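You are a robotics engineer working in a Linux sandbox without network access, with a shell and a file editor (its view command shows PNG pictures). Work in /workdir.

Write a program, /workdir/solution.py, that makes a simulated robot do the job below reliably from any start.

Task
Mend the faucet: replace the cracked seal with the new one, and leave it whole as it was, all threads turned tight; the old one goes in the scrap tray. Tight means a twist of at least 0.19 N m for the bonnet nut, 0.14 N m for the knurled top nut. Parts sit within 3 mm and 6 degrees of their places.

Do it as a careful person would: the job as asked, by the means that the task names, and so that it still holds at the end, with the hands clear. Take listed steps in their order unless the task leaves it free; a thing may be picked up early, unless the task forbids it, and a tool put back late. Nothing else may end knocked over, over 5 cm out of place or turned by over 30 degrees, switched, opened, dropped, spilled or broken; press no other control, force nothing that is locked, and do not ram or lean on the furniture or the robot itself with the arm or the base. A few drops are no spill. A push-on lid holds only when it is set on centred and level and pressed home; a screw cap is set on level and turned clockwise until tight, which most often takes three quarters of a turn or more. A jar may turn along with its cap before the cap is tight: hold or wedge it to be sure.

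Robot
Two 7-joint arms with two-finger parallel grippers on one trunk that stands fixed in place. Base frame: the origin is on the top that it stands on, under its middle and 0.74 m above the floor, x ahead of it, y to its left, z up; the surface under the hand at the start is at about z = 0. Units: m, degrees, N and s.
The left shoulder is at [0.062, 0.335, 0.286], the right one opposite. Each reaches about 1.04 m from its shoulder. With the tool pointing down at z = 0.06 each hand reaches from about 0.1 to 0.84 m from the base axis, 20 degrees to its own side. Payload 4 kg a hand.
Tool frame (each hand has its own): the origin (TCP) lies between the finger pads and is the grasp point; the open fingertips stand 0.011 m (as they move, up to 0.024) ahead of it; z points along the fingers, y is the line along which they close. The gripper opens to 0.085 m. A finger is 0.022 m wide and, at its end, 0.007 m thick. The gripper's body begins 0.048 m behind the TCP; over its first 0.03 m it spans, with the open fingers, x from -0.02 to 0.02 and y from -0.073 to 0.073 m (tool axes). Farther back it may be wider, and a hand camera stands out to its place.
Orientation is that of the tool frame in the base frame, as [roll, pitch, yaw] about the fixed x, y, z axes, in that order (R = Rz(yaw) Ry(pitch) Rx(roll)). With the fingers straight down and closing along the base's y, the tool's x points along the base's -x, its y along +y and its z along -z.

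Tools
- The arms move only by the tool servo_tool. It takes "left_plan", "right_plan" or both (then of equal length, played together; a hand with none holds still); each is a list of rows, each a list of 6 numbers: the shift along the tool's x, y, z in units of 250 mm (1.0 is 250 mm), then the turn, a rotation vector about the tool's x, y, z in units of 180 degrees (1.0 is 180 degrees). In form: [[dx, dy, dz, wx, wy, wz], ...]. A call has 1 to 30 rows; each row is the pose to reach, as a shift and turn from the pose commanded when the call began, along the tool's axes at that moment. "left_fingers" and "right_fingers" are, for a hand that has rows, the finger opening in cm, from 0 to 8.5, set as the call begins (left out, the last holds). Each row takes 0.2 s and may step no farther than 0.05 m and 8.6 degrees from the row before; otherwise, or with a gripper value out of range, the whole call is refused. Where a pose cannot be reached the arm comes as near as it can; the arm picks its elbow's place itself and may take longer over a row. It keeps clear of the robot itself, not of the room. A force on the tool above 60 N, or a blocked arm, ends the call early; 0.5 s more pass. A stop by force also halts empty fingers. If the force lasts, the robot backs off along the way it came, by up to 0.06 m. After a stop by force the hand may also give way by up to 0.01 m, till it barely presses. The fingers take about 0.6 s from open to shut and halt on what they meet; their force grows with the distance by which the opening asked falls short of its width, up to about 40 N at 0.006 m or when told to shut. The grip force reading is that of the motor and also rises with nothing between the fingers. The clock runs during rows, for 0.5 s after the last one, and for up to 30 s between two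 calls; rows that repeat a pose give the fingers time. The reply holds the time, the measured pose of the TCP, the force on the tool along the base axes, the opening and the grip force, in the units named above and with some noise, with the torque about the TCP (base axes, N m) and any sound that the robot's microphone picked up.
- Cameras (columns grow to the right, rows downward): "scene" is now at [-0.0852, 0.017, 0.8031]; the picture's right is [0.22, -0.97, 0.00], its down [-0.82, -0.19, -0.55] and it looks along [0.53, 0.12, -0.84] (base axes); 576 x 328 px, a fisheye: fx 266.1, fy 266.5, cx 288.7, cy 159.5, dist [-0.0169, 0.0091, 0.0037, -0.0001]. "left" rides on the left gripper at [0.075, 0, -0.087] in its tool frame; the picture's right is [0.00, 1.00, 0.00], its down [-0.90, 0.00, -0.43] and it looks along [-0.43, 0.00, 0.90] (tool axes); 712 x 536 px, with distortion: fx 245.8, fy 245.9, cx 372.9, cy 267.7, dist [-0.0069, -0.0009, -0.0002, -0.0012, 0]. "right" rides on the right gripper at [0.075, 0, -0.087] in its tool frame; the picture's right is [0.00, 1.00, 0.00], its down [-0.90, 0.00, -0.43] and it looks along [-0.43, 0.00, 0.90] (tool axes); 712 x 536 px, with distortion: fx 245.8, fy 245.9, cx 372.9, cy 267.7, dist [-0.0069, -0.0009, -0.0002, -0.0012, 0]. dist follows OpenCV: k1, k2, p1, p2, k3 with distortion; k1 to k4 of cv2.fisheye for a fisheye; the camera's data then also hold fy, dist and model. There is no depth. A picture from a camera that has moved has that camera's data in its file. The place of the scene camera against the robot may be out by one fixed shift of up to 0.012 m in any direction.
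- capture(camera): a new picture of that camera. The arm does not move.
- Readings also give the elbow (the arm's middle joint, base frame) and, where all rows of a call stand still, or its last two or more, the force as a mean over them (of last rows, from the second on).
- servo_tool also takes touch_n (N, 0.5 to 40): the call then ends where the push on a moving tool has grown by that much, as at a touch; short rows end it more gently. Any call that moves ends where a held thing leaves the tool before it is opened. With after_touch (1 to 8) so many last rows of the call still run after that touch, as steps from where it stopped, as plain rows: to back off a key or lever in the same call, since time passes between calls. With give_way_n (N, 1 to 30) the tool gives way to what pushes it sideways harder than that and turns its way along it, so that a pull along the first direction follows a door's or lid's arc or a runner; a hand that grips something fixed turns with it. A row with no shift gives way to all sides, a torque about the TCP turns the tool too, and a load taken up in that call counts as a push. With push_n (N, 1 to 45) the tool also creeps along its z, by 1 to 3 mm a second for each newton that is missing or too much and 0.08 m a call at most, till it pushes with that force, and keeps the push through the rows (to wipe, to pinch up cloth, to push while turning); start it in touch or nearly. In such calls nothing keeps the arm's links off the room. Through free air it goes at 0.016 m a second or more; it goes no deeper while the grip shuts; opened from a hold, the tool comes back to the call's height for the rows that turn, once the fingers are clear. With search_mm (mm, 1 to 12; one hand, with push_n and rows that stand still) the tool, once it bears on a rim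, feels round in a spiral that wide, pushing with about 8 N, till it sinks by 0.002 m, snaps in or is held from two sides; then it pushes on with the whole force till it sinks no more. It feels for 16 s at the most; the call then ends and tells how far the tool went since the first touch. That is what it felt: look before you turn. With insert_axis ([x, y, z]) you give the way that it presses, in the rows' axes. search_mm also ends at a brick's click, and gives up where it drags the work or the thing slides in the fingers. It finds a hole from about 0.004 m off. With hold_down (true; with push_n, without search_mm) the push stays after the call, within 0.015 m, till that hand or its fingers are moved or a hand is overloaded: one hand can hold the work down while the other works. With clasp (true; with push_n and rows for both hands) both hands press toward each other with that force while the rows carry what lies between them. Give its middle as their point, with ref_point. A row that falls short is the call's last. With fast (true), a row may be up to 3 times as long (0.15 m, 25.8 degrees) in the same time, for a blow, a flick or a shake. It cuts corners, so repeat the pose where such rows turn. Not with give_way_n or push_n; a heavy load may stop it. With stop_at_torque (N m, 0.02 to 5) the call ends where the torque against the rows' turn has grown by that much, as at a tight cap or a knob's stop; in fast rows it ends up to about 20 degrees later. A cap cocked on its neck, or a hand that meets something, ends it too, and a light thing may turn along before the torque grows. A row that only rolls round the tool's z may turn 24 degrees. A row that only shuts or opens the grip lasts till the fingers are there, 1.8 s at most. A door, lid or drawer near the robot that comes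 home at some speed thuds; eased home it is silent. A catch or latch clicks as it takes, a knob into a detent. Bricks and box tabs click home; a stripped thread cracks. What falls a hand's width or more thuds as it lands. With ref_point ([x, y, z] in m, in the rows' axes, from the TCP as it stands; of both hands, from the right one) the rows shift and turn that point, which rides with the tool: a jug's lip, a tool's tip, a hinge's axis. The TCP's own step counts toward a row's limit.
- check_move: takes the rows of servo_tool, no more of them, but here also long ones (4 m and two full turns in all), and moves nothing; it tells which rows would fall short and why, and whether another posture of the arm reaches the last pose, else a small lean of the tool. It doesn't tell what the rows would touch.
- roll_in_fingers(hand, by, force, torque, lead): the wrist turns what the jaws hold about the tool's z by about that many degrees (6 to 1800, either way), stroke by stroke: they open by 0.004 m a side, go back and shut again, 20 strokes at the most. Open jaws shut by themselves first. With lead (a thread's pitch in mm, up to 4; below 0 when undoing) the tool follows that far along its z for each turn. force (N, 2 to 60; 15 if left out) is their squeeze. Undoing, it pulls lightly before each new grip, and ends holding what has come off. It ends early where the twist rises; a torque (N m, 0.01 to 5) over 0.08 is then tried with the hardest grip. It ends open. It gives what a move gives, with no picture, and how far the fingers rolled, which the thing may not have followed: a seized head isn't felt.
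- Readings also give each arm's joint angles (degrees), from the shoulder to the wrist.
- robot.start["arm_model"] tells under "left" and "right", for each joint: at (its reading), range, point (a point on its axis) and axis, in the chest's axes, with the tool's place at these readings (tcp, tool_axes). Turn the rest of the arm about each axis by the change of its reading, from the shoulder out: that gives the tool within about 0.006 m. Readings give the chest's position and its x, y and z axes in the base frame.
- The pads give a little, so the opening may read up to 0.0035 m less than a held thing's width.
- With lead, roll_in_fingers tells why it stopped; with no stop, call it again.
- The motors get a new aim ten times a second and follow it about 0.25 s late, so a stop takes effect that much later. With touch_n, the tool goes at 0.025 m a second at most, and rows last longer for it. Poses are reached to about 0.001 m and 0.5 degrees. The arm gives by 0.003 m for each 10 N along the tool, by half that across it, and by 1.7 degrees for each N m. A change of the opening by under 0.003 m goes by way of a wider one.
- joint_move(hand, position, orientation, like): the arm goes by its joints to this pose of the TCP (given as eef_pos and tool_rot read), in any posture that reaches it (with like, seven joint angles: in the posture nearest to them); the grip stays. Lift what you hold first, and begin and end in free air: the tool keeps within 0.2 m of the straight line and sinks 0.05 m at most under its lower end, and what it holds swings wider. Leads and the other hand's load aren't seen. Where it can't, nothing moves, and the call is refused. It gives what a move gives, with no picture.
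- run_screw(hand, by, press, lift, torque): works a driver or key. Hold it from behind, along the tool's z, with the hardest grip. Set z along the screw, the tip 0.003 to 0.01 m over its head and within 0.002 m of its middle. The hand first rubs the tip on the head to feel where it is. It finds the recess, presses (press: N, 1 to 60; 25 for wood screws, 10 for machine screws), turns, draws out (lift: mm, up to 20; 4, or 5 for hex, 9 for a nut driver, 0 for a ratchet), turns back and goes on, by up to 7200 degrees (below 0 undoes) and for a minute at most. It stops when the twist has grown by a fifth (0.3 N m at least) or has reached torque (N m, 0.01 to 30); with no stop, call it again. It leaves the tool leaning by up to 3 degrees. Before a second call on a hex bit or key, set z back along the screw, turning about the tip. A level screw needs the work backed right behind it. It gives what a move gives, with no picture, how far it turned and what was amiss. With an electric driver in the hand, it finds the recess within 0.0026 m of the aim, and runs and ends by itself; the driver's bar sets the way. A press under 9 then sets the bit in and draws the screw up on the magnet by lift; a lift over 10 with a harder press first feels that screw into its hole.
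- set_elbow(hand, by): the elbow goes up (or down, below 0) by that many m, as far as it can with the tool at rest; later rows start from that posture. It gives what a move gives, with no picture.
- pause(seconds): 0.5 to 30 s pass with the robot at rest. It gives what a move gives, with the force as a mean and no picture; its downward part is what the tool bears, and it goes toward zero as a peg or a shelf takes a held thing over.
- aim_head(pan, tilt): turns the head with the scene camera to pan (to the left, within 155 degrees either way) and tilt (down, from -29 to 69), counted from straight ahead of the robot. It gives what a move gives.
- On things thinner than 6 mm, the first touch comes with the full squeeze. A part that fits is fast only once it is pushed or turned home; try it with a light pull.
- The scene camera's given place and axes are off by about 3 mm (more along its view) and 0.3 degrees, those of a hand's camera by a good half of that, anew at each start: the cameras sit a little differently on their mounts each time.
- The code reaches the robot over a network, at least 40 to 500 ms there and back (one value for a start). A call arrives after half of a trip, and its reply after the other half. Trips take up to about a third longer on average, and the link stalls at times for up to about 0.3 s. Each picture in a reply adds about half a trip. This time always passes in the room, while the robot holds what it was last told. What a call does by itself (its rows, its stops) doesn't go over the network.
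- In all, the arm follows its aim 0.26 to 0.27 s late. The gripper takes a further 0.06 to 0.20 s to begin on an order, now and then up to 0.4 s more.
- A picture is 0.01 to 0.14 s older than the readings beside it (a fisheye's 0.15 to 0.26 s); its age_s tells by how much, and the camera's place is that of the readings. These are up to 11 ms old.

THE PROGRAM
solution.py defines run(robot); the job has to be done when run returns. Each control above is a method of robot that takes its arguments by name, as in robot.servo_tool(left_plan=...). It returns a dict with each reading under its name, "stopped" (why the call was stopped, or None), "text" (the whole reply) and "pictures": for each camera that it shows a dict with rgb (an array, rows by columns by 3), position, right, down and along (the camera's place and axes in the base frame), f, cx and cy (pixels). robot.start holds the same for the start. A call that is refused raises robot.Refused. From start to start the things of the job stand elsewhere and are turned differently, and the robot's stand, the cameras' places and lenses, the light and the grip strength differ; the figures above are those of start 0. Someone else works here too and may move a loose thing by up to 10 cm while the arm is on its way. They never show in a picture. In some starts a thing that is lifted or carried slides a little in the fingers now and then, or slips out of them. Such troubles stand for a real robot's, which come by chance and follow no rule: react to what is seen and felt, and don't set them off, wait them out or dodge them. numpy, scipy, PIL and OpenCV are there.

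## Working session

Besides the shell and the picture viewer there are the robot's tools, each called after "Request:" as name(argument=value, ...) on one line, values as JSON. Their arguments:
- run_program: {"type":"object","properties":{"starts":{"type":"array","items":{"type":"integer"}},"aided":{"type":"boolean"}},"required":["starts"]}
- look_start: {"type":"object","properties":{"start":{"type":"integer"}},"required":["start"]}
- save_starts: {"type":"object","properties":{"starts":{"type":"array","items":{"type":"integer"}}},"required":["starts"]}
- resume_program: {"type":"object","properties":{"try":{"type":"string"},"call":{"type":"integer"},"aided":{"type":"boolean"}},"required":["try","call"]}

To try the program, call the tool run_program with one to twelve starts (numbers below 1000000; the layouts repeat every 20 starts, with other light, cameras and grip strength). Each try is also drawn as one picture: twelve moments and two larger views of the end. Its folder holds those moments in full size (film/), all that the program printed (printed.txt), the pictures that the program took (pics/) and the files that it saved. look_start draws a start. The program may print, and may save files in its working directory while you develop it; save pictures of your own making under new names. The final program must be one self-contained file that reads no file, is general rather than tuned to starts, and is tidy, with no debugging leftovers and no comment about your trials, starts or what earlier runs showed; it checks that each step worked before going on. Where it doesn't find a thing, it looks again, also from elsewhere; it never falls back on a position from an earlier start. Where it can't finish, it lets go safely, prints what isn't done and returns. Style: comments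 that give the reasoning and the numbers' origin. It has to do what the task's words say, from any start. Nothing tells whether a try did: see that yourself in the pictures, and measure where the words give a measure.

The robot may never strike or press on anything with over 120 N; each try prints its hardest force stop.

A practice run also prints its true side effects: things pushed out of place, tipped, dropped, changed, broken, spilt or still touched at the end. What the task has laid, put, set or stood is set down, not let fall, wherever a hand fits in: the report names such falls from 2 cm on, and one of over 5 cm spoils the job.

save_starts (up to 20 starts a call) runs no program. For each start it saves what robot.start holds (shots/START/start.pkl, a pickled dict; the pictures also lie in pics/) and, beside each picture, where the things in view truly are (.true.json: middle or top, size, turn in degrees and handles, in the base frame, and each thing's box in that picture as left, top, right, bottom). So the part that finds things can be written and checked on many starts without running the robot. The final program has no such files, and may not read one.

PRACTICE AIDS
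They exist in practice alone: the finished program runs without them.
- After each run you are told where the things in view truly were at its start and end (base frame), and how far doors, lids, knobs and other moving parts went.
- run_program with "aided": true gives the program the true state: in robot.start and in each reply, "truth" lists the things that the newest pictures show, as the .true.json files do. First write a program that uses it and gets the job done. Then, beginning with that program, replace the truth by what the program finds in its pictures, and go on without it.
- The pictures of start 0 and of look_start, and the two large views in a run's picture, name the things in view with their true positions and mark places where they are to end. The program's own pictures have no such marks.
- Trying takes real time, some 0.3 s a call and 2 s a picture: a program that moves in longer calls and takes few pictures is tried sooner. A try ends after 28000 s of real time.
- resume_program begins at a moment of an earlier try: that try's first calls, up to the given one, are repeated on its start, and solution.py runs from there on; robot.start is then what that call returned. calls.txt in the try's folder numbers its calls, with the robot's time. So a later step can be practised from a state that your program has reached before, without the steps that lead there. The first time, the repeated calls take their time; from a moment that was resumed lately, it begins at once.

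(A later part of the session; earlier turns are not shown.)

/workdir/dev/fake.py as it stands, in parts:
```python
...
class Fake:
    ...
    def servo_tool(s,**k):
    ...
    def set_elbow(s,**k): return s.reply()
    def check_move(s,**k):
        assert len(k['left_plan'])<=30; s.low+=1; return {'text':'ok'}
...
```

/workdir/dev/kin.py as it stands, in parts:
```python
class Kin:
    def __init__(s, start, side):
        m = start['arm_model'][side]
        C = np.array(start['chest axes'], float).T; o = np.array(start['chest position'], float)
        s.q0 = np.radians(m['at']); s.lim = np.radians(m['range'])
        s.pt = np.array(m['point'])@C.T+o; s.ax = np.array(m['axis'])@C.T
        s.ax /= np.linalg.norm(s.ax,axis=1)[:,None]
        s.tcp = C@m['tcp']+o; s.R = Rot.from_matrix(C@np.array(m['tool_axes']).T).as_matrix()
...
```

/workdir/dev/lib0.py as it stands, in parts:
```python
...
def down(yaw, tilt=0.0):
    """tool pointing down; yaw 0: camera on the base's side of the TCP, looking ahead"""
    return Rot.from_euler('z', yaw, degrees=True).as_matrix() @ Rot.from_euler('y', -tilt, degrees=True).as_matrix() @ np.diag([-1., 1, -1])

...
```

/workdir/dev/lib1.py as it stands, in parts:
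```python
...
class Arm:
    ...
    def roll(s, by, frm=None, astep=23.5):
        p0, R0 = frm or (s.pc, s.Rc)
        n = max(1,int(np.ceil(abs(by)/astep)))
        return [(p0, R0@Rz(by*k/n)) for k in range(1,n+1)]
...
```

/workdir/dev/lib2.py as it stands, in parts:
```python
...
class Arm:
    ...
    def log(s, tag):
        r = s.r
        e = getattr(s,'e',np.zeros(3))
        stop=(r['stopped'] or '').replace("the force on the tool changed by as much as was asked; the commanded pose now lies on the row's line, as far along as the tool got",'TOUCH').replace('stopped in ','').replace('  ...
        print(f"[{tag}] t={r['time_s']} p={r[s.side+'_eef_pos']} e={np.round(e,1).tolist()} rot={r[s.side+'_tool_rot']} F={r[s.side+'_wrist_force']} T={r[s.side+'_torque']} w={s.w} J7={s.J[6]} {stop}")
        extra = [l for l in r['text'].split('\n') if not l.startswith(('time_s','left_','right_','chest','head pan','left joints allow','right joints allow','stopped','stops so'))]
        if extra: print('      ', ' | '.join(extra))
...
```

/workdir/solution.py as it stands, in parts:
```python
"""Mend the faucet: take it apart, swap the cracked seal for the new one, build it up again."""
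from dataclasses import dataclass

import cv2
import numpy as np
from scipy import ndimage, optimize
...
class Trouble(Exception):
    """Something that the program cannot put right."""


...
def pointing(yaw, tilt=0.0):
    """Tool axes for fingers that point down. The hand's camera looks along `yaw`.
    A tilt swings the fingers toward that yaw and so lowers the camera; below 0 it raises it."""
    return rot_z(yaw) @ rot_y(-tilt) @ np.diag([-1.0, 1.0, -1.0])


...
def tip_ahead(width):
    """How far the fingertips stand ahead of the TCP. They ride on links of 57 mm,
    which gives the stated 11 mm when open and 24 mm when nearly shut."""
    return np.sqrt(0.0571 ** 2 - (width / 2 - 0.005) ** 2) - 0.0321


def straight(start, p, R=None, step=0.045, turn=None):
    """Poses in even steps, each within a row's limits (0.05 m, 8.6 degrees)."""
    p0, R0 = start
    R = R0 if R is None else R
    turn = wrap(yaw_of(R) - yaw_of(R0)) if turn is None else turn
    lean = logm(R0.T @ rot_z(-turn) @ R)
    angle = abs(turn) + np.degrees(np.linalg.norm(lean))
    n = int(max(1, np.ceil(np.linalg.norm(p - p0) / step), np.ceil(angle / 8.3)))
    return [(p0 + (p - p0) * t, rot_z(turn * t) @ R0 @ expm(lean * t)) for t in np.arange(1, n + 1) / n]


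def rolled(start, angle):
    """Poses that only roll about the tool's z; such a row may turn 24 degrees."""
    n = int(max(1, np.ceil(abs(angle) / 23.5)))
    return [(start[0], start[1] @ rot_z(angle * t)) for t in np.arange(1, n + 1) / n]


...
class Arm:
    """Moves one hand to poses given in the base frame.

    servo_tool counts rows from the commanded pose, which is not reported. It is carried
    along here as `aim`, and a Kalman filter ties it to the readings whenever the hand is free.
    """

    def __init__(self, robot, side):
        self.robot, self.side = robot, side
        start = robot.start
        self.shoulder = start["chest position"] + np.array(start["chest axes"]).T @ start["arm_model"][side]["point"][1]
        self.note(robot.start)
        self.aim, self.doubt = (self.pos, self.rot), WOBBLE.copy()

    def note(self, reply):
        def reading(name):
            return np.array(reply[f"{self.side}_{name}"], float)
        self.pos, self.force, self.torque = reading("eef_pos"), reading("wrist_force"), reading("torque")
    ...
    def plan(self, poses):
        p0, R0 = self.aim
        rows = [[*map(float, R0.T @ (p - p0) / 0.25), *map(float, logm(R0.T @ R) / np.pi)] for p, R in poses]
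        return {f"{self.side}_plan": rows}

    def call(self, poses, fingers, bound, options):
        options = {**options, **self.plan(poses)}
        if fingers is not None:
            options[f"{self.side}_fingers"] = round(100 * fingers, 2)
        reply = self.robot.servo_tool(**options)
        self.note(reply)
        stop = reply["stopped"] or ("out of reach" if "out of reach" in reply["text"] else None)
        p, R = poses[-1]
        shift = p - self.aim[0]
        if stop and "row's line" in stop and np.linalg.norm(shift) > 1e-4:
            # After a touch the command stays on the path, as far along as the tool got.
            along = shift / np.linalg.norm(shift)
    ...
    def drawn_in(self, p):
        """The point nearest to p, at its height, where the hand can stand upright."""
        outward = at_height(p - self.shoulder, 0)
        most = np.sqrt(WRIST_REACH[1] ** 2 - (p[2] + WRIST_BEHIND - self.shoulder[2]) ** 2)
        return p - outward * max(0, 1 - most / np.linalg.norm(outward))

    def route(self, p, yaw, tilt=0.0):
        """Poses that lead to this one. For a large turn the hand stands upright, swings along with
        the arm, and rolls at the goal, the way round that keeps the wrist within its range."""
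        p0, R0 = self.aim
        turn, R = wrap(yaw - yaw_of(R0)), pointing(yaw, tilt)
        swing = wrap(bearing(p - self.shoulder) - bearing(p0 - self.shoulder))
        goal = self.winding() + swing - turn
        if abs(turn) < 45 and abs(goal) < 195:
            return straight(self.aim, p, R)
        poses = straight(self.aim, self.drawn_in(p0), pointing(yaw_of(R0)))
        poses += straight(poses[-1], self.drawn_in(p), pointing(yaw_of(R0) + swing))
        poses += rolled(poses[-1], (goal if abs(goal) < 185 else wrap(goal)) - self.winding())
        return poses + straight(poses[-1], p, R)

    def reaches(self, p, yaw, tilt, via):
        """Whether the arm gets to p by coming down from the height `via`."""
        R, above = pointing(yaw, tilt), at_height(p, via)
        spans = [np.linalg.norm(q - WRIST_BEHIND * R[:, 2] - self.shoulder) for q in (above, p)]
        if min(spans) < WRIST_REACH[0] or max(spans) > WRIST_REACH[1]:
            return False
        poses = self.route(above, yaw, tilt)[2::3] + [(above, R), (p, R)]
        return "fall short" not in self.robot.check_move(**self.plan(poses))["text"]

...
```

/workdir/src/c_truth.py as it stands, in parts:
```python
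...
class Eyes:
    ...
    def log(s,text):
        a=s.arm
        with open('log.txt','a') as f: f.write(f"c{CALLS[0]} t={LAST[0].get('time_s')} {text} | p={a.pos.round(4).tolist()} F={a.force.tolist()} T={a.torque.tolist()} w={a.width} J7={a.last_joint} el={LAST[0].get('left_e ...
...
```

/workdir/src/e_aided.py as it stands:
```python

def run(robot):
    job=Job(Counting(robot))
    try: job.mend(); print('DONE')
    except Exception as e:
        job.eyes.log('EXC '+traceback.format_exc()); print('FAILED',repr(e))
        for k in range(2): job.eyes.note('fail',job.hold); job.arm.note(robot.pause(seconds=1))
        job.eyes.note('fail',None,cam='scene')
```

View /workdir/pics/m.png

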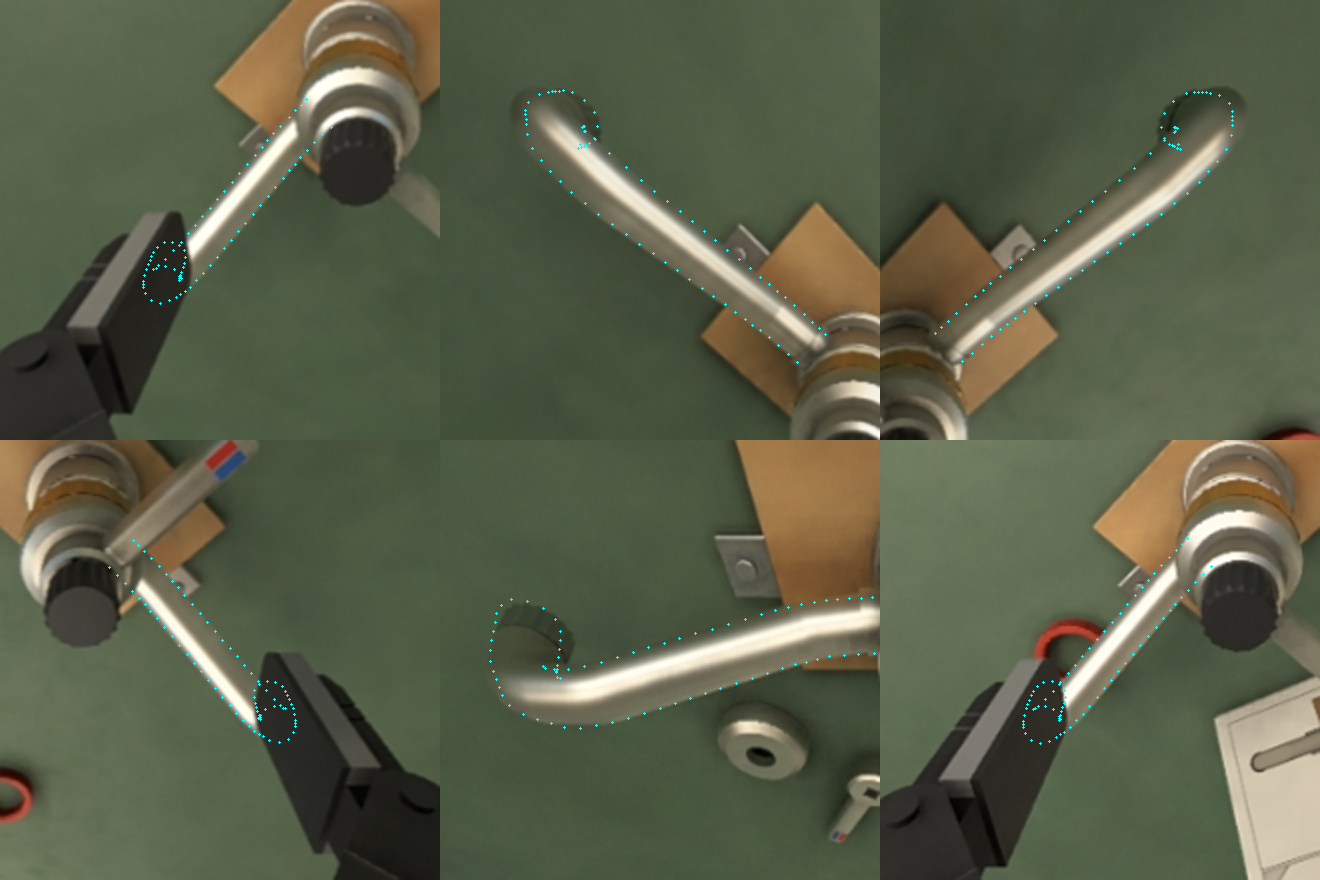

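```bash
cd /workdir/runs; cat 01[2-6]_*/log.txt | grep '!! servo' | grep -v "out of reach" | sed 's/^c[0-9]* //; s/-\?[0-9][0-9.]*/N/g' | cut -c1-330 | sort | uniq -c | sort -rn | head -14; grep -h "out of reach" 01[56]_*/log.txt | grep servo | grep -v "joint 3, 7\|joint 5, 7" | cut -c1-220 | head -8; cat /workdir/dev/fake.py
```

```text
      4 !! servo_tool stopped in row N (left hand): the torque grew by the amount asked; the commanded pose is now the measured one
      4 !! servo_tool stopped in row N (left hand): the held thing left the tool; the commanded pose is now the measured one
c50 !! servo_tool left hand out of reach, approached as far as the arm can: row 1 (row 1: joint 7 at its end (1 is at the shoulder); short by 0.026 m and 0.0 degrees)
c103 !! servo_tool left hand out of reach, approached as far as the arm can: row 1 (row 1: joint 7 at its end (1 is at the shoulder); short by 0.018 m and 1.0 degrees)
import sys,os,json,glob,pickle,time
os.environ['OMP_NUM_THREADS']='1'
S='/workdir/src/'
exec(''.join(open(S+f).read() for f in ('a_core.py','b_plan.py','c_truth.py','d_job.py')))
os.makedirs('/tmp/fk',exist_ok=True); os.chdir('/tmp/fk')
FAUCET={6:[0.6,0.11]}
class Fake:
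    class Refused(Exception): pass
    def __init__(s,n):
        s.start=pickle.load(open(f'/workdir/shots/{n}/start.pkl','rb')); s.r={k:v for k,v in s.start.items() if k!='pictures'}
        s.th={}
        for f in glob.glob(f'/workdir/shots/{n}/pics/*.true.json'):
            for t in json.load(open(f))['things']: s.th.setdefault(t['name'],{}).update(t)
        if n==2: s.th['scrap tray']=dict(name='scrap tray',top=[0.16,-0.22,0.004],yaw=90); s.th['faucet leaflet']=dict(name='faucet leaflet',centre=[-0.216,0.085,0.133],yaw=77)
        if n==6: s.th['knurled top nut']=dict(name='knurled top nut',centre=[0.6,0.11,0.129],yaw=-180,tilt=0); s.th['faucet leaflet']=dict(name='faucet leaflet',centre=[0.6,-0.2,0.133],yaw=180)
        s.pose={h:(np.array(s.r[h+'_eef_pos']),pointing(0)) for h in ('left','right')}; s.sh={'left':np.array([0.062,0.335,0.286]),'right':np.array([0.062,-0.335,0.286])}
        s.t=0; s.worst=180; s.low=9; s.short=[]
    def reply(s,stop=None): return {**s.r,'stopped':stop,'text':'','time_s':round(s.t,1)}
    def servo_tool(s,**k):
        h='left' if 'left_plan' in k else 'right'; rows=np.array(k[h+'_plan']); p0,R0=s.pose[h]; assert 1<=len(rows)<=30
        ps=[(p0+R0@r[:3]*0.25,R0@expm(r[3:]*np.pi)) for r in rows]; prev=(p0,R0); stop=None
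        fn=sys._getframe(1); names=[]
        while fn: names.append(fn.f_code.co_name); fr=fn; loc=fn.f_locals if fn.f_code.co_name in('shut_on','feel_axis','screw_on','unscrew') else None; names.append(loc); fn=fn.f_back
        L=lambda n: names[names.index(n)+1]
        for p,R in ps:
            w=np.degrees(logm(prev[1].T@R)); d=np.linalg.norm(p-prev[0])
            assert d<=0.05 and (np.linalg.norm(w)<=8.6 or (np.hypot(w[0],w[1])<1e-3 and d<1e-5 and abs(w[2])<=24)),(d,w,[n for n in names if isinstance(n,str)])
            s.t+=max(0.2,d/0.025 if 'touch_n' in k else 0); prev=(p,R)
            q=s.r[h+'_joint angles']=list(s.r[h+'_joint angles']); sg=np.sign(s.sh[h][1]); q[6]+=wrap(sg*(180-yaw_of(R)+bearing(p-s.sh[h]))-q[6]); sp=np.linalg.norm(p-0.31*R[:,2]-s.sh[h])
            if abs(q[6])>215 or not 0.25<sp<0.725: s.short.append((h,[n for n in names if isinstance(n,str)][2:6],0,round(q[6]),round(sp,3)))
            if 'stop_at_torque' in k and L('screw_on').get('stroke')==5: stop='torque'; break
        s.t+=0.7; s.pose[h]=prev
        s.r[h+'_eef_pos']=prev[0].tolist(); s.r[h+'_tool_rot']=Rotation.from_matrix(prev[1]).as_euler('xyz',degrees=True).tolist()
        f=k.get(h+'_fingers')
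        if f: s.r[h+'_width']=f/100
        if f==0:
            s.r[h+'_width']=0.024 if 'feel_axis' in names else (TUBE_WIDTH if L('shut_on')['part'].name=='spout' else 2*L('shut_on')['part'].radius) if 'shut_on' in names else 2*job.hold.part.radius
        s.r[h+'_wrist_force']=[0,0,-9 if 'pull_meets_thread' in names and 'screw_on' in names else 0]; s.r[h+'_torque']=[0,0,0.4]
        if 'set_down' in names and f: print('   set',job.hold.part.name,(rot_z(-job.bench.heading)@(job.held_foot()-job.bench.axis)).round(3)[:2],'yaw',round(yaw_of(prev[1])),'tilt',job.hold.tilt,end=';')
        return s.reply(stop)
    def aim_head(s,**k): return s.reply()
    def set_elbow(s,**k): return s.reply()
    def check_move(s,**k):
        assert len(k['left_plan'])<=30; s.low+=1; return {'text':'ok'}
    def capture(s,camera): return {'pictures':{camera:{'rgb':np.zeros((2,2,3),np.uint8)}},'truth':list(s.th.values()),'text':''}
Eyes.locate=lambda s,part: True
Eyes.log=lambda s,t: None
for n in map(int,sys.argv[1:]):
    t0=time.time(); f=Fake(n); job=Job(f); print(n,end=' ')
    try: job.mend(); res='ok'
    except Trouble as e: res=repr(e)
    seen=[]; [seen.append(x) for x in f.short if x[:3] not in [y[:3] for y in seen]]
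    print('\n  ->',res,'sim',round(f.t),'cpu',round(time.time()-t0),'checks',f.low-9,seen[:6])
```

```bash
cd /workdir/src; rm -f c_truth.py e_aided.py; cat > a_core.py <<'E'
"""Mend the faucet: take it apart, swap the cracked seal for the new one, build it up again.

The left hand does the work. Things are found by fitting their shapes to pictures; the close fits
and the threads go by touch. A part that slips or is moved is looked for and fetched again.
"""
import copy
import itertools
from dataclasses import dataclass

import cv2
import numpy as np
from scipy import ndimage
from scipy.spatial.transform import Rotation

UP = np.array([0.0, 0.0, 1.0])


class Mishap(Exception):
    """A step has gone wrong, and may work when it is tried again."""


class Trouble(Exception):
    """Something that the program cannot put right."""


# ---------------------------------------------------------------- geometry
# A pose is a pair: a position and a rotation matrix. Angles are in degrees.

def expm(w):
    return Rotation.from_rotvec(w, degrees=True).as_matrix()


def logm(R):
    return Rotation.from_matrix(R).as_rotvec(degrees=True)


def rot_x(angle):
    return expm([angle, 0, 0])


def rot_y(angle):
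    return expm([0, angle, 0])


def rot_z(angle):
    return expm([0, 0, angle])


def compose(a, b):
    return a[0] + a[1] @ b[0], a[1] @ b[1]


def inverse(pose):
    return -pose[1].T @ pose[0], pose[1].T


def placed(points, pose):
    return pose[0] + points @ pose[1].T


def unit(v):
    return v / (np.linalg.norm(v, axis=-1, keepdims=True) + 1e-12)


def wrap(angle):
    return (angle + 180) % 360 - 180


def bearing(v):
    return np.degrees(np.arctan2(v[1], v[0]))


def slant(v):
    """The angle between a unit vector and straight up."""
    return np.degrees(np.arccos(np.clip(v[2], -1, 1)))


def apart(a, b):
    """The distance as seen from above."""
    return np.linalg.norm((a - b)[..., :2], axis=-1)


def at_height(p, z):
    return np.array([p[0], p[1], z])


def grid(centre, reach, step):
    ticks = np.arange(-reach, reach + step / 2, step)
    return centre + np.stack([*np.meshgrid(ticks, ticks), np.zeros((len(ticks),) * 2)], -1)


def corners(*sides):
    return np.array(list(itertools.product(*sides)))


def pointing(yaw, tilt=0.0):
    """Tool axes for fingers that point down. The hand's camera looks along `yaw`.
    A tilt swings the fingers toward that yaw and so lowers the camera; below 0 it raises it."""
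    return rot_z(yaw) @ rot_y(-tilt) @ np.diag([-1.0, 1.0, -1.0])


def yaw_of(R):
    return np.degrees(np.arctan2(-R[0, 1], R[1, 1]))


def way_out(R):
    """The way in which open fingers leave a part: as steeply up as the plane of the pads allows."""
    return unit(UP - R[2, 1] * R[:, 1])


def straight(start, p, R=None, step=0.045):
    """Poses in even steps, each within a row's limits (0.05 m, 8.6 degrees)."""
    p0, R0 = start
    R = R0 if R is None else R
    turn = wrap(yaw_of(R) - yaw_of(R0))
    lean = logm(R0.T @ rot_z(-turn) @ R)
    n = int(max(1, np.ceil(np.linalg.norm(p - p0) / step), np.ceil((abs(turn) + np.linalg.norm(lean)) / 8.3)))
    return [(p0 + (p - p0) * t, rot_z(turn * t) @ R0 @ expm(lean * t)) for t in np.arange(1, n + 1) / n]


def rolled(start, angle):
    """Poses that only roll about the tool's z; such a row may turn 24 degrees."""
    n = int(max(1, np.ceil(abs(angle) / 23.5)))
    return [(start[0], start[1] @ rot_z(angle * t)) for t in np.arange(1, n + 1) / n]


# ---------------------------------------------------------------- the arm

# Each move ends about 0.5 mm and 0.15 degrees (one sigma) off its aim.
WOBBLE = np.diag([0.0005 ** 2] * 3 + [0.15 ** 2] * 3)
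WRIST_BEHIND = 0.31           # from the TCP, in the arm's model
WRIST_REACH = (0.26, 0.705)   # from the shoulder, with the elbow well inside its range
WRIST_ROLL = 165              # either way; any farther, and the arm swings its elbow to make up for it
CARRY = 0.19                  # TCP height at which the hand and a small part clear the faucet's top (0.137)


def tip_ahead(width):
    """How far the fingertips stand ahead of the TCP. They ride on links of 57 mm,
    which gives the stated 11 mm when open and 24 mm when nearly shut."""
    return np.sqrt(0.0571 ** 2 - (width / 2 - 0.005) ** 2) - 0.0321


def hand_points(opening, width):
    """Points all over a hand that shuts from `opening` to `width`, in the tool frame, from its stated measures."""
    half, points = opening / 2, []
    boxes = [(0.009, (-0.011, 0.011), (half, half + 0.007), (-0.02, tip_ahead(width))),   # pad
             (0.012, (-0.018, 0.018), (half, half + 0.03), (-0.048, -0.022)),             # its links
             (0.009, (-0.022, 0.022), (0, 0.073), (-0.055, -0.048)),                      # palm
             (0.015, (0.045, 0.105), (0, 0.045), (-0.12, -0.075)),                        # camera
             (0.025, (-0.045, 0.045), (0, 0.055), (-0.3, -0.085))]                        # wrist
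    for step, *box in boxes:
        points.append(corners(*[np.linspace(low, high, int(np.ceil((high - low) / step)) + 1) for low, high in box]))
    points = np.vstack(points)
    return np.vstack([points, points * [1, -1, 1]])


def hand_outlines(width):
    """The convex pieces of the hand that its own camera sees, in the tool frame."""
    half, tip = width / 2, tip_ahead(width)
    pad = np.vstack([corners((-0.012, 0.012), (half, half + 0.009), (tip - 0.04, tip + 0.001)),
                     corners((-0.012, 0.012), [half + 0.022], [tip - 0.022])])
    links = np.vstack([corners((-0.02, 0.02), (half - 0.002, half + 0.026), [tip - 0.038]),
                       corners((-0.02, 0.02), (0.005, 0.07), [-0.065])])
    palm = corners((-0.025, 0.025), (-0.045, 0.045), (-0.065, -0.049))
    return [palm, pad, links, pad * [1, -1, 1], links * [1, -1, 1]]


class Arm:
    """Moves one hand to poses given in the base frame.

    servo_tool counts rows from the commanded pose, which is not reported. It is carried
    along here as `aim`, and a Kalman filter ties it to the readings whenever the hand is free.
    """

    def __init__(self, robot, side):
        self.robot, self.side = robot, side
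        start = robot.start
        self.shoulder = start["chest position"] + np.array(start["chest axes"]).T @ start["arm_model"][side]["point"][1]
        self.note(start)
        self.aim, self.doubt = (self.pos, self.rot), WOBBLE.copy()
        self.hold = None

    def note(self, reply):
        def reading(name):
            return np.array(reply[f"{self.side}_{name}"], float)
        self.pos, self.force, self.torque = reading("eef_pos"), reading("wrist_force"), reading("torque")
        self.rot = Rotation.from_euler("xyz", reading("tool_rot"), degrees=True).as_matrix()
        self.width = float(reading("width"))
        self.last_joint = reading("joint angles")[6] * np.sign(self.shoulder[1])  # the right arm reads mirrored

    def rows(self, poses):
        p0, R0 = self.aim
        rows = [[*map(float, R0.T @ (p - p0) / 0.25), *map(float, logm(R0.T @ R) / 180)] for p, R in poses]
        return {f"{self.side}_plan": rows}

    def follow_aim(self, poses, stop, bound):
        """Works out the commanded pose after a call."""
        p, R = poses[-1]
        shift = p - self.aim[0]
        if stop and "row's line" in stop and np.linalg.norm(shift) > 1e-4:
            # After a touch the command stays on the path, as far along as the tool got.
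            along = unit(shift)
            p, R = min(poses, key=lambda pose: np.linalg.norm(pose[0] - self.pos))
            p = p + along * ((self.pos - p) @ along)
            self.doubt[:3, :3] += np.outer(along, along) * 0.001 ** 2
        elif stop:
            p, R, self.doubt = self.pos, self.rot, WOBBLE.copy()
        else:
            spread = np.eye(6)
            spread[:3, 3:] = -np.cross(np.eye(3), np.radians(shift))
            self.doubt = spread @ self.doubt @ spread.T + WOBBLE * (0.02 + np.linalg.norm(shift))
            if not bound and np.linalg.norm(self.force) < 3.2:  # the spout weighs 2 N
                error = np.r_[self.pos - p, logm(self.rot @ R.T)]
                if np.linalg.norm(error[:3]) > 0.003 or np.linalg.norm(error[3:]) > 1:
                    self.doubt += 4 * np.diag(error ** 2)
                gain = self.doubt @ np.linalg.inv(self.doubt + WOBBLE)
                fix, self.doubt = gain @ error, self.doubt - gain @ self.doubt
                p, R = p + fix[:3], expm(fix[3:]) @ R
        self.aim = (p, R)

    def play(self, poses, fingers=None, rest=1, bound=False, **guards):
        """Runs the poses, then `rest` still rows, and says whether one of the guards ended them early.
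        `bound` says that the hand holds something fixed, which pulls it off its aim."""
        poses = poses + poses[-1:] * rest
        poses, later = poses[:30], poses[30:]
        opening = {} if fingers is None else {f"{self.side}_fingers": round(100 * fingers, 2)}
        reply = self.robot.servo_tool(**self.rows(poses), **opening, **guards)
        self.note(reply)
        stop = reply["stopped"] or ("the pose is out of reach" if "out of reach" in reply["text"] else "")
        self.follow_aim(poses, stop, bound or bool(later))
        if self.hold and ("left the tool" in stop or self.width < self.hold.width - 0.004):
            self.hold = None
            raise Mishap("it has slipped out of the fingers")
        if stop and not guards:
            raise Mishap(stop)
        return bool(stop) or bool(later) and self.play(later, None, 0, bound, **guards)

    def move(self, p, R=None, step=0.045, **options):
        return self.play(straight(self.aim, p, R, step), **options)

    def rise(self, z, **options):
        return self.move(at_height(self.aim[0], z), **options)

    def grip(self, opening):
        self.play([self.aim], opening, rest=0, bound=True)

    def winding_at(self, p, R):
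        """How far the wrist is rolled from its middle in this pose; with the elbow up, its last joint's angle."""
        return wrap(180 - yaw_of(R) + bearing(p - self.shoulder))

    def winding(self):
        return self.last_joint + wrap(self.winding_at(*self.aim) - self.last_joint)

    def yaw_for(self, p, winding):
        return 180 + bearing(p - self.shoulder) - winding

    def drawn_in(self, p):
        """The point nearest to p, at its height, where the hand can stand upright."""
        outward = at_height(p - self.shoulder, 0)
        above = p[2] + WRIST_BEHIND - self.shoulder[2]
        least, most = np.sqrt(np.maximum(0, np.square(WRIST_REACH) - above ** 2)) + [0.001, -0.001]
        return p - outward + unit(outward) * np.clip(np.linalg.norm(outward), least, most)

    def route(self, p, R):
        """Poses that lead to this one. For a large turn the hand stands upright, swings along with
        the arm, and rolls at the goal, the way round that keeps the wrist within its range."""
        p0, R0 = self.aim
        turn = wrap(yaw_of(R) - yaw_of(R0))
        swing = wrap(bearing(p - self.shoulder) - bearing(p0 - self.shoulder))
        lean = max(slant(-R0[:, 2]), slant(-R[:, 2]))
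        if abs(self.winding() + swing - turn) < 180 and abs(turn) < (100 if lean < 30 else 45):
            return straight(self.aim, p, R)
        poses = straight(self.aim, self.drawn_in(p0), pointing(yaw_of(R0)))
        poses += straight(poses[-1], self.drawn_in(p), pointing(yaw_of(R0) + swing))
        poses += rolled(poses[-1], self.winding_at(p, R) - self.winding())
        return poses + straight(poses[-1], p, R)

    def spans(self, p, R):
        """A quick guess whether the arm gets to this pose, and to the one at carrying height over it."""
        above = at_height(p, max(p[2], CARRY))
        spans = [np.linalg.norm(q - WRIST_BEHIND * R[:, 2] - self.shoulder) for q in (above, p)]
        return WRIST_REACH[0] < min(spans) and max(spans) < WRIST_REACH[1] and abs(self.winding_at(p, R)) < WRIST_ROLL

    def reaches(self, p, R):
        above = at_height(p, max(p[2], CARRY))
        poses = self.route(above, R)[2::3][:28] + [(above, R), (p, R)]
        return "fall short" not in self.robot.check_move(**self.rows(poses))["text"]

    def travel(self, p, R, **options):
        self.play(self.route(p, R), **options)

    def relax(self):
        """Stands the hand upright, with the wrist in its middle and the elbow up."""
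        p = self.drawn_in(self.aim[0])
        self.travel(p, pointing(self.yaw_for(p, 0)))
        self.note(self.robot.set_elbow(hand=self.side, by=0.3))
E
cat > b_see.py <<'E'


# ---------------------------------------------------------------- pictures

# Colours as (log red/green, log blue/green), counted from the table's: that cancels light and colour cast.
TINTS = {"table": (0, 0), "wood": (0.38, -0.19), "red": (0.95, -0.05), "yellow": (0.28, -0.66), "grey": (0.14, 0.15)}
# Greys are told apart by their brightness, as the log of its ratio to the table's.
SHADES = {"light": (-0.35, 9), "dark": (-9, 0.1)}


def sample(image, pixels):
    """The image's values at these (column, row) pairs, interpolated; 0 outside."""
    flat = pixels.reshape(-1, 2)
    padded = np.zeros((len(flat) // 1024 + 1, 1024, 2), np.float32)
    padded.reshape(-1, 2)[:len(flat)] = flat
    values = cv2.remap(image, padded, None, cv2.INTER_LINEAR).reshape(-1, *image.shape[2:])
    return values[:len(flat)].reshape(pixels.shape[:-1] + image.shape[2:])


class Picture:
    """A picture, its camera, and how much each pixel looks like each material."""

    def __init__(self, shot, ground, hidden=()):
        """`ground` are points of which a good part lie on the bare table; `hidden` are outlines to leave out."""
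        self.position = np.array(shot["position"])
        self.axes = np.array([shot["right"], shot["down"], shot["along"]])
        self.focal = np.array([shot["f"], shot["fy"]])
        self.centre = np.array([shot["cx"], shot["cy"]]) - 0.5  # counted from the first pixel's middle, not its corner
        self.lens, self.fisheye = np.array(shot["dist"]), shot["model"] == "fisheye"
        self.usable = np.ones(shot["rgb"].shape[:2], np.float32)
        self.usable = self.without(hidden).usable
        # The 6 grey levels keep the noise of dark pixels from showing as colour.
        red, green, blue = np.log(cv2.GaussianBlur(shot["rgb"].astype(np.float32), (0, 0), 0.6) + 6).transpose(2, 0, 1)
        self.colour = np.dstack([red - green, blue - green, green])
        self.colour -= self.table_colour(ground)
        distances = np.array([np.hypot(self.colour[..., 0] - u, self.colour[..., 1] - v) for u, v in TINTS.values()])
        odds = np.exp((distances.min(0) - distances) / 0.04)
        self.looks = dict(zip(TINTS, odds / odds.sum(0)))
        for name, (low, high) in SHADES.items():
            inside = np.minimum(self.colour[..., 2] - low, high - self.colour[..., 2])
            self.looks[name] = self.looks["grey"] * np.clip(inside / 0.3 + 0.5, 0, 1)

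    def table_colour(self, ground):
        """The table is the greenest thing in the room."""
        seen = self.at(self.colour, ground)[self.shows(ground)]
        if not len(seen):
            raise Mishap("the picture shows no table")
        greenness = -seen[:, :2].sum(1)
        first = np.median(seen[greenness >= np.percentile(greenness, 75)], 0)
        off = np.linalg.norm((seen - first)[:, :2], axis=1)
        return np.median(seen[off <= off.min() + 0.08], 0)

    def project(self, points):
        x, y, z = np.moveaxis((points - self.position) @ self.axes.T, -1, 0)
        x, y, k = x / np.maximum(z, 0.01), y / np.maximum(z, 0.01), self.lens
        if self.fisheye:
            angle = np.arctan(np.hypot(x, y) + 1e-9)
            scale = angle * np.polyval([*k[::-1], 1], angle ** 2) / np.tan(angle)
            return np.stack([x * scale, y * scale], -1) * self.focal + self.centre
        r2 = np.minimum(x * x + y * y, 5)  # beyond the picture's corners the polynomial would fold back
        scale = 1 + r2 * (k[0] + r2 * (k[1] + r2 * k[4])) + 2 * (k[2] * y + k[3] * x)
        return np.stack([x * scale + k[3] * r2, y * scale + k[2] * r2], -1) * self.focal + self.centre

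    def at(self, image, points):
        return sample(image, self.project(points))

    def shows(self, points):
        return self.at(self.usable, points) > 0.99

    def shows_bare(self, points):
        """The table's tint varies by 0.03 from place to place, and shadows only darken it."""
        colour = self.at(self.colour, points)
        return self.shows(points) & (np.hypot(colour[..., 0], colour[..., 1]) < 0.085) & (colour[..., 2] < 0.5)

    def without(self, outlines):
        """This picture, less what lies within the convex outline of each set of points."""
        rest = copy.copy(self)
        rest.usable = self.usable.copy()
        for points in outlines:
            if ((points - self.position) @ self.axes[2]).min() > 0.005:
                cv2.fillConvexPoly(rest.usable, cv2.convexHull(self.project(points).round().astype(np.int32)), 0)
        return rest


# ---------------------------------------------------------------- shapes, and where they fit a picture
# A mesh is a stack of rings of points, in m; the functions that make them take mm.

def lathe(profile, facets=24):
    """A turned part from its (radius, height), counted anticlockwise round its section."""
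    angles = (np.arange(facets) + 0.5) * 2 * np.pi / facets
    return np.array([[(r * np.cos(a), r * np.sin(a), z) for a in angles] for r, z in profile]) / 1000


def sleeve(outer, inner, height):
    return lathe([(inner, 0), (outer, 0), (outer, height), (inner, height), (inner, 0), (outer, 0)])


def block(length, width, height):
    return lathe([(0, 0), (1, 0), (1, height), (0, height)], 4) * [length / 2 ** 0.5, width / 2 ** 0.5, 1]


def pipe(path, radius):
    """A pipe along these (x, z), shut at its far end."""
    path = np.array([(x, 0, z) for x, z in path]) / 1000
    circle = lathe([(radius, 0)], 12)[0]
    rings = [p + np.outer(circle[:, 0], np.cross([0, 1, 0], along)) + circle * [0, 1, 0]
             for p, along in zip(path, unit(np.gradient(path, axis=0)))]
    return np.array(rings + [np.tile(path[-1], (len(circle), 1))])


class Shape:
    """A thing's look, and points on the edges of its meshes with the normals of the faces that meet there."""

    def __init__(self, look, *meshes):
        edges, rows = [], []
        for rings in meshes:
            turned = np.roll(rings, -1, 1)
            faces = unit(np.cross(turned[1:] - rings[:-1], rings[1:] - turned[:-1]))
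            edges.append(np.stack([rings[:-1], rings[1:], faces, np.roll(faces, 1, 1)], 2).reshape(-1, 4, 3))
            edges.append(np.stack([rings[1:-1], turned[1:-1], faces[:-1], faces[1:]], 2).reshape(-1, 4, 3))
        for a, b, one, other in np.vstack(edges):
            n = int(np.ceil(np.linalg.norm(b - a) / 0.007))
            if one @ other < 0.999:
                rows += [(a + (b - a) * (k + 0.5) / n, (b - a) / n, one, other) for k in range(n)]
        self.points, self.runs, self.one, self.other = np.moveaxis(np.array(rows), 1, 0)
        self.look, self.middle = look, self.points.mean(0)
        self.sharp = (self.one * self.other).sum(1) < 0.8

    def match(self, picture, feet, turns, span):
        """For each pose: (agreement, length), summed over the edges that the picture should show.

        Pixels `span` to either side of an edge should differ, and along the outline the inner one
        should have the thing's look and the outer one not. Each of the two counts up to 1.
        """
        eyes = np.einsum("nij,ni->nj", turns, picture.position - feet)
        faced = [eyes @ normals.T > (normals * self.points).sum(1) for normals in (self.one, self.other)]
        pose, edge = np.nonzero((faced[0] != faced[1]) | (faced[0] & self.sharp))
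        outline = faced[0][pose, edge] != faced[1][pose, edge]
        sight = eyes[pose] - self.points[edge]
        across = np.cross(self.runs[edge], unit(sight))
        length = np.linalg.norm(across, axis=1)
        outward = np.sign((across * (self.one + self.other)[edge]).sum(1))
        across *= (outward * span * np.linalg.norm(sight, axis=1) / picture.focal[0] / (length + 1e-9))[:, None]
        sides = np.stack([self.points[edge] - across, self.points[edge] + across])
        pixels = picture.project(feet[pose] + np.einsum("nij,snj->sni", turns[pose], sides))
        colours, looks = sample(picture.colour, pixels), sample(picture.looks[self.look], pixels)
        contrast = np.linalg.norm((colours[0] - colours[1]) * [2, 2, 1], axis=1)
        agreement = contrast / (contrast + 0.3) + outline * (looks[0] - looks[1])
        length *= sample(picture.usable, pixels).min(0) > 0.99
        return np.bincount(pose, agreement * length, len(feet)), np.bincount(pose, length, len(feet))

    def scores(self, pictures, feet, turns, span):
        """The mean agreement; 2 cm of blank edge in each picture keep a mere glimpse from scoring high."""
        found = []
        for k in range(0, len(feet), 500):
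            agreement, length = np.sum([self.match(p, feet[k:k + 500], turns[k:k + 500], span) for p in pictures], 0)
            found.append(agreement / (length + 0.02 * len(pictures)))
        return np.concatenate(found)

    def fit(self, pictures, poses, spread, spans=(4, 4, 2.5, 2.5, 1.5, 1.5, 1, 1, 1, 1)):
        """(score, pose) of the best fit near these poses, by a random search that narrows from round to round.
        `spread` is its first width along and about the base's axes."""
        random = np.random.default_rng(0)
        feet, turns = np.reshape(poses[0], (-1, 3)), np.reshape(poses[1], (-1, 3, 3))
        for k, span in enumerate(spans):
            best = np.argsort(-self.scores(pictures, feet, turns, span))[:max(32 >> k // 2, 3)]
            chosen = np.resize(best, 256)
            steps = random.normal(size=(256, 6)) * spread * 0.72 ** k
            steps[:len(best)] = 0
            middles = feet[chosen] + turns[chosen] @ self.middle + steps[:, :3]
            turns = expm(steps[:, 3:]) @ turns[chosen]
            feet = middles - turns @ self.middle
        scores = self.scores(pictures, feet, turns, spans[-1])
        return scores.max(), (feet[scores.argmax()], turns[scores.argmax()])
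E
rm v_see.py b_plan.py; cat > c_bench.py <<'E'


# ---------------------------------------------------------------- the faucet and its parts
# The measures come from the hand camera's pictures and from touch.

LEAN = 38.0          # of the hand at a low part: lets the palm pass the stem, and keeps the camera off the table
MOST_LEAN = 66.0     # any more, and the wrist comes too close to the table
THREAD_TURNS = 6     # both nuts
POST = [(0.03, 0.009), (0.019, 0.075), (0.012, 0.083), (0.005, 0.128)]  # (radius, top): flange, body, cartridge, stem
BOARD = Shape("wood", block(220, 90, 6))
BOARD_MIDDLE, BOARD_TOP = -0.04, 0.006   # counted from the post along the spout
TABS = (-0.161, 0.081)                   # that hold the board down
PEG, PEG_TOP = -0.11, 0.039
TRAY = Shape("yellow", block(118, 98, 26))
TRAY_INSIDE, TRAY_TOP, TRAY_FLOOR = np.array([0.055, 0.045]), 0.026, 0.004
TUBE = [(24, 22), (36, 23), (47, 26), (59, 31), (84, 45), (112, 60), (124, 63), (137, 60), (146, 50), (150, 36), (150, 24)]
TUBE_GRIP = np.array([0.052, 0.0, 0.0235])      # from the spout's foot to the tube, near its centre of mass
TUBE_SLOPE = 24.0
SPOUT_PARKED = -75.0                            # its turn on the peg: clear of post, tray and the leaning hand
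SAG_ON_POST, SAG_ON_PEG = 2.0, 17.5             # its weight tips it as far as the play allows
FOOT_ON_PEG = np.array([-0.0033, 0.0, 0.0128])  # from the peg's place, as it hangs there


@dataclass(eq=False)
class Grasp:
    """Where the hand stands in a part's own frame, and how far it opens to get there."""
    pose: tuple
    opening: float


@dataclass(eq=False)
class Part:
    """A part of the faucet. Its frame has the origin at its foot, the middle of its underside, and z along its hole."""
    name: str
    shape: Shape
    width: float              # between the pads
    height: float
    seat: float               # height of the foot when it sits on the faucet
    entry: float              # height of the foot where its hole has to find a close fit
    bite: float = 0.002       # how far above the foot the pads end
    tilt: float = 0.0         # of the hand, which has to lean where the post would meet its palm
    turn: float = None        # where its x points on the faucet, counted from the spout; None if it is round
    rests: tuple = ((0, 0),)  # the ways in which it can lie, as turns about its x and y
    pitch: float = 0.0        # of its thread
    least_twist: float = 0.0  # N m that the task asks for
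    on_post: bool = True
    pose: tuple = None        # while it is loose and its place is known
    lost_at: np.ndarray = None

    def lose(self, near):
        self.on_post, self.pose, self.lost_at = False, None, at_height(near, 0)

    def rest_turns(self):
        return np.array([rot_y(y) @ rot_x(x) for x, y in self.rests])

    def standing(self, spot, turn):
        """Its pose when it is turned this way and its lowest point is level with `spot`."""
        return spot - UP * (self.shape.points @ turn[2]).min(), turn

    def rim_grasp(self, yaw, tilt):
        """The pads' lowest corner lies on the part's axis, just above its foot."""
        R = pointing(yaw, tilt)
        lowest = [0.011 * np.sign(tilt), 0, tip_ahead(self.width)]
        return Grasp((self.bite * UP - R @ lowest, R), self.width + 0.016)

    def tube_grasp(self, yaw, tilt, roll=0):
        """The pads end 16 mm past the tube's middle. A rolled hand opens less, for its lower finger's sake."""
        R = expm(roll * rot_y(-TUBE_SLOPE)[:, 0]) @ pointing(yaw, tilt)
        return Grasp((TUBE_GRIP - R[:, 2] * (tip_ahead(self.width) - 0.016), R), self.width + (0.01 if roll else 0.02))

    def work_grasps(self):
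        """Those with which it can be taken off the post and put on, best first."""
        if self.name == "spout":
            # Best, the hand leans over the tube. Close to the shoulder the arm cannot fold that far.
            return [self.tube_grasp(0, -25), self.tube_grasp(180, -10), self.tube_grasp(180, 0)]
        return [self.rim_grasp(yaw, self.tilt) for yaw in ((0,) if self.turn is None else (180, 0))]

    def other_grasps(self):
        """Those that serve to move or turn it when it lies badly."""
        if self.name == "spout":
            rolls = [0] + [side * roll for roll in (25, 45, 55, 62, 75, 90, 115) for side in (1, -1)]
            stances = ((0, 0), (0, -25), (0, 20), (0, -40), (180, -10), (180, -35))
            return [self.tube_grasp(yaw, tilt, roll) for roll in rolls for yaw, tilt in stances]
        yaws = (0,) if self.turn is None else (180, 0)
        upright = [self.rim_grasp(yaw, tilt) for tilt in (0, -25, LEAN, -45, -55) for yaw in yaws]
        if len(self.rests) == 1:
            return upright
        middle = self.height / 2 * UP
        turns = [rot_x(180)] + ([] if self.turn is None else [rot_x(90), rot_x(-90)])
        over = [Grasp(compose((middle - turn @ middle, turn), grasp.pose), grasp.opening) for turn in turns for grasp in upright]
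        return upright + sorted(over, key=lambda grasp: slant(-grasp.pose[1][:, 2]))


def make_parts():
    """In the order in which they come off."""
    any_way = ((0, 0), (0, 90), (0, 180))
    nut = Shape("dark", lathe([(3.5, 3), (3.5, 0), (11.8, 0), (11.8, 17), (0, 17)]))
    lever = Shape("light", lathe([(0, 0), (14.5, 0), (14.5, 15), (12.5, 17), (0, 17)]),
                  lathe([(7.3, 17), (6.3, 17), (6.3, 14)], 4), block(61, 11, 7) + [0.0445, 0, 0.008])
    dome = Shape("light", lathe([(18, 3), (18, 0), (23.5, 0), (23.5, 10), (18.5, 17), (8, 17), (8, 14)]))
    bonnet = Shape("yellow", lathe([(19, 3), (19, 0), (25, 0), (25, 20), (16.5, 20), (16.5, 28), (8, 28), (8, 25)]))
    spout = Shape("light", sleeve(24, 18.7, 34), pipe(TUBE, 9.2))
    parts = [
        Part("top nut", nut, 0.024, 0.017, 0.120, 0.128, 0.0023, rests=any_way, pitch=0.001, least_twist=0.14),
        Part("lever", lever, 0.023, 0.017, 0.103, 0.115, turn=90, rests=((0, 0), (90, 0), (-90, 0), (180, 0))),
        Part("dome", dome, 0.048, 0.017, 0.086, 0.093, rests=any_way),
        Part("bonnet nut", bonnet, 0.05, 0.028, 0.0645, 0.076, 0.004, rests=any_way, pitch=0.0015, least_twist=0.19),
        Part("glide ring", Shape("light", sleeve(23.5, 18.5, 11)), 0.047, 0.011, 0.053, 0.075, 0.003, LEAN),
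        Part("spout", spout, 0.0187, 0.034, 0.019, 0.075, turn=0, rests=((90, 5), (-90, 5))),
        Part("cracked seal", Shape("dark", sleeve(24, 18.5, 10)), 0.048, 0.010, 0.009, 0.075, tilt=LEAN),
        Part("new seal", Shape("red", sleeve(24, 18.5, 10)), 0.048, 0.010, 0.009, 0.075, tilt=LEAN, on_post=False),
    ]
    return {part.name: part for part in parts}


# ---------------------------------------------------------------- the table
# Obstacles are upright cylinders: rows of (x, y, radius, height).

def posts(a, b, radius, height):
    n = int(np.linalg.norm(b - a) / max(radius, 0.008)) + 2
    return np.array([(*p[:2], radius, height) for p in np.linspace(a, b, n)])


def pillars(points):
    return np.insert(points[::3], 2, 0.003, axis=1)


def clearance(points, obstacles, most=0.03):
    """The least gap between these points and the obstacles, beside or above them, up to `most`."""
    low, high = points.min(0) - most, points.max(0) + most
    o = obstacles[((obstacles[:, :2] + obstacles[:, 2:3] > low[:2]) & (obstacles[:, :2] - obstacles[:, 2:3] < high[:2])).all(1)]
    points = points[points[:, 2] < o[:, 3].max(initial=0) + most].astype(np.float32)
    o = o.astype(np.float32)
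    beside = np.hypot(points[:, None, 0] - o[:, 0], points[:, None, 1] - o[:, 1]) - o[:, 2]
    return float(np.maximum(beside, points[:, None, 2] - o[:, 3]).min(initial=most))


class Bench:
    """What is known of the table and the things on it."""

    def __init__(self):
        self.parts = make_parts()
        self.axis = self.heading = None   # the faucet's post, and where the spout points
        self.tray = None                  # its pose
        self.outline = None               # of the table top
        self.others = np.zeros((0, 4))    # obstacles that are no part of the job
        self.shunned = []                 # spots that turned out not to be free

    def place(self, ahead, aside=0.0, z=0.0):
        """A point counted from the post: ahead along the spout, aside along the lever."""
        return self.axis + rot_z(self.heading) @ [ahead, aside, z]

    def seat(self, part):
        sag = SAG_ON_POST if part.name == "spout" else 0
        return self.place(0, 0, part.seat), rot_z(self.heading + (part.turn or 0)) @ rot_y(sag)

    def on_peg(self, heading):
        return self.place(PEG) + rot_z(heading) @ FOOT_ON_PEG, rot_z(heading) @ rot_y(SAG_ON_PEG)

    def in_tray(self, points, margin=0.0):
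        return (abs(placed(points, inverse(self.tray))[..., :2]) < TRAY_INSIDE + margin).all(-1)

    def on_board(self, points, margin=0.0):
        local = (points - self.place(BOARD_MIDDLE)) @ rot_z(self.heading)
        return (abs(local[..., :2]) < BOARD.points[:, :2].max(0) + margin).all(-1)

    def floor(self, points, margin=0.0):
        return np.where(self.on_board(points, margin), BOARD_TOP, TRAY_FLOOR * self.in_tray(points))

    def from_edge(self, points):
        """How far these points lie within the table's outline."""
        sides = unit(np.roll(self.outline, -1, 0) - self.outline)
        offsets = points[..., None, :2] - self.outline
        return (sides[:, 0] * offsets[..., 1] - sides[:, 1] * offsets[..., 0]).min(-1)

    def is_open(self, points, margin=0.0):
        """Whether these points are on the table and off all that is no part of the job."""
        good = self.from_edge(points) > margin
        for x, y, radius, _ in self.others:
            good &= np.hypot(points[..., 0] - x, points[..., 1] - y) > radius + margin
        return good

    def bodies(self, without=None):
        """The parts whose place is known, each with the points of its surface."""
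        return [(part, placed(part.shape.points, self.seat(part) if part.on_post else part.pose))
                for part in self.parts.values() if part is not without and (part.on_post or part.pose)]

    def outlines(self, without=None, with_post=True):
        """Known things that hide a part in a picture, or could be taken for it."""
        found = [points for part, points in self.bodies(without) if with_post or not part.on_post]
        found += [placed(block(26, 26, 6).reshape(-1, 3), (self.place(x), rot_z(self.heading))) for x in TABS]
        if with_post:
            found += [self.axis + lathe([(1000 * r, 0), (1000 * r, 1000 * top)]).reshape(-1, 3) for r, top in POST]
        return found

    def obstacles(self, without=None, at_post=False):
        """All that the hand has to keep off, less the part it is after and, if it works there, the post's base."""
        found = [self.others, [(*self.place(PEG)[:2], 0.014, PEG_TOP)], [(*self.place(x)[:2], 0.014, 0.006) for x in TABS]]
        found.append([(*self.axis[:2], *level) for level in POST[-1 if at_post else 0:]])
        for part, points in self.bodies(without):
            found.append(pillars(points[apart(points, self.axis) > 0.03] if part.on_post and at_post else points))
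        rim = placed(np.array([(1, 1, 0), (1, -1, 0), (-1, -1, 0), (-1, 1, 0)]) * [*TRAY_INSIDE + 0.002, 0], self.tray)
        found += [posts(a, b, 0.004, TRAY_TOP) for a, b in zip(rim, np.roll(rim, 1, 0))]
        return np.vstack(found)

    def taken(self, part):
        """Where this part must not be stood: on other things, or where the spout and the leaning hand need room."""
        spout, seal = self.parts["spout"], self.parts["new seal"]
        found = [self.obstacles(part), [(*self.tray[0][:2], 0.08, 1)], posts(self.axis, self.place(0, -0.14), 0.04, 1)]
        found += [posts(self.place(TABS[0], aside), self.place(TABS[1], aside), 0.016, 1) for aside in (-0.03, 0.03)]
        found += [pillars(placed(spout.shape.points, pose)) for pose in (self.seat(spout), self.on_peg(self.heading + SPOUT_PARKED))]
        found += [[(*spot[:2], 0.03, 1)] for spot in self.shunned]
        if seal.pose and part is not seal:
            found.append([(*seal.pose[0][:2], 0.045, 1)])
        return np.vstack(found) * [1, 1, 1, 0] + [0, 0, 0, 1]

    def free_spots(self, part, shoulder):
        """Places on the table with room round them, nearest to the faucet first."""
        spots = grid(self.axis, 0.36, 0.015).reshape(-1, 3)
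        taken = self.taken(part)
        gap = np.min([apart(spots, thing) - thing[2] for thing in taken], 0)
        from_others = np.min([apart(spots, thing) - thing[2] for thing in self.others], 0)
        inside = self.from_edge(spots)
        good = (gap > part.width / 2 + 0.028) & (inside > 0.07)
        cost = apart(spots, self.axis) + np.maximum(0, 0.13 - inside) + np.maximum(0, 0.16 - from_others)
        cost += 3 * np.maximum(0, abs(apart(spots, shoulder) - 0.47) - 0.12)  # where the hand can lean any way
        return spots[good][np.argsort(cost[good])]
E
```

```text
(no output)
```

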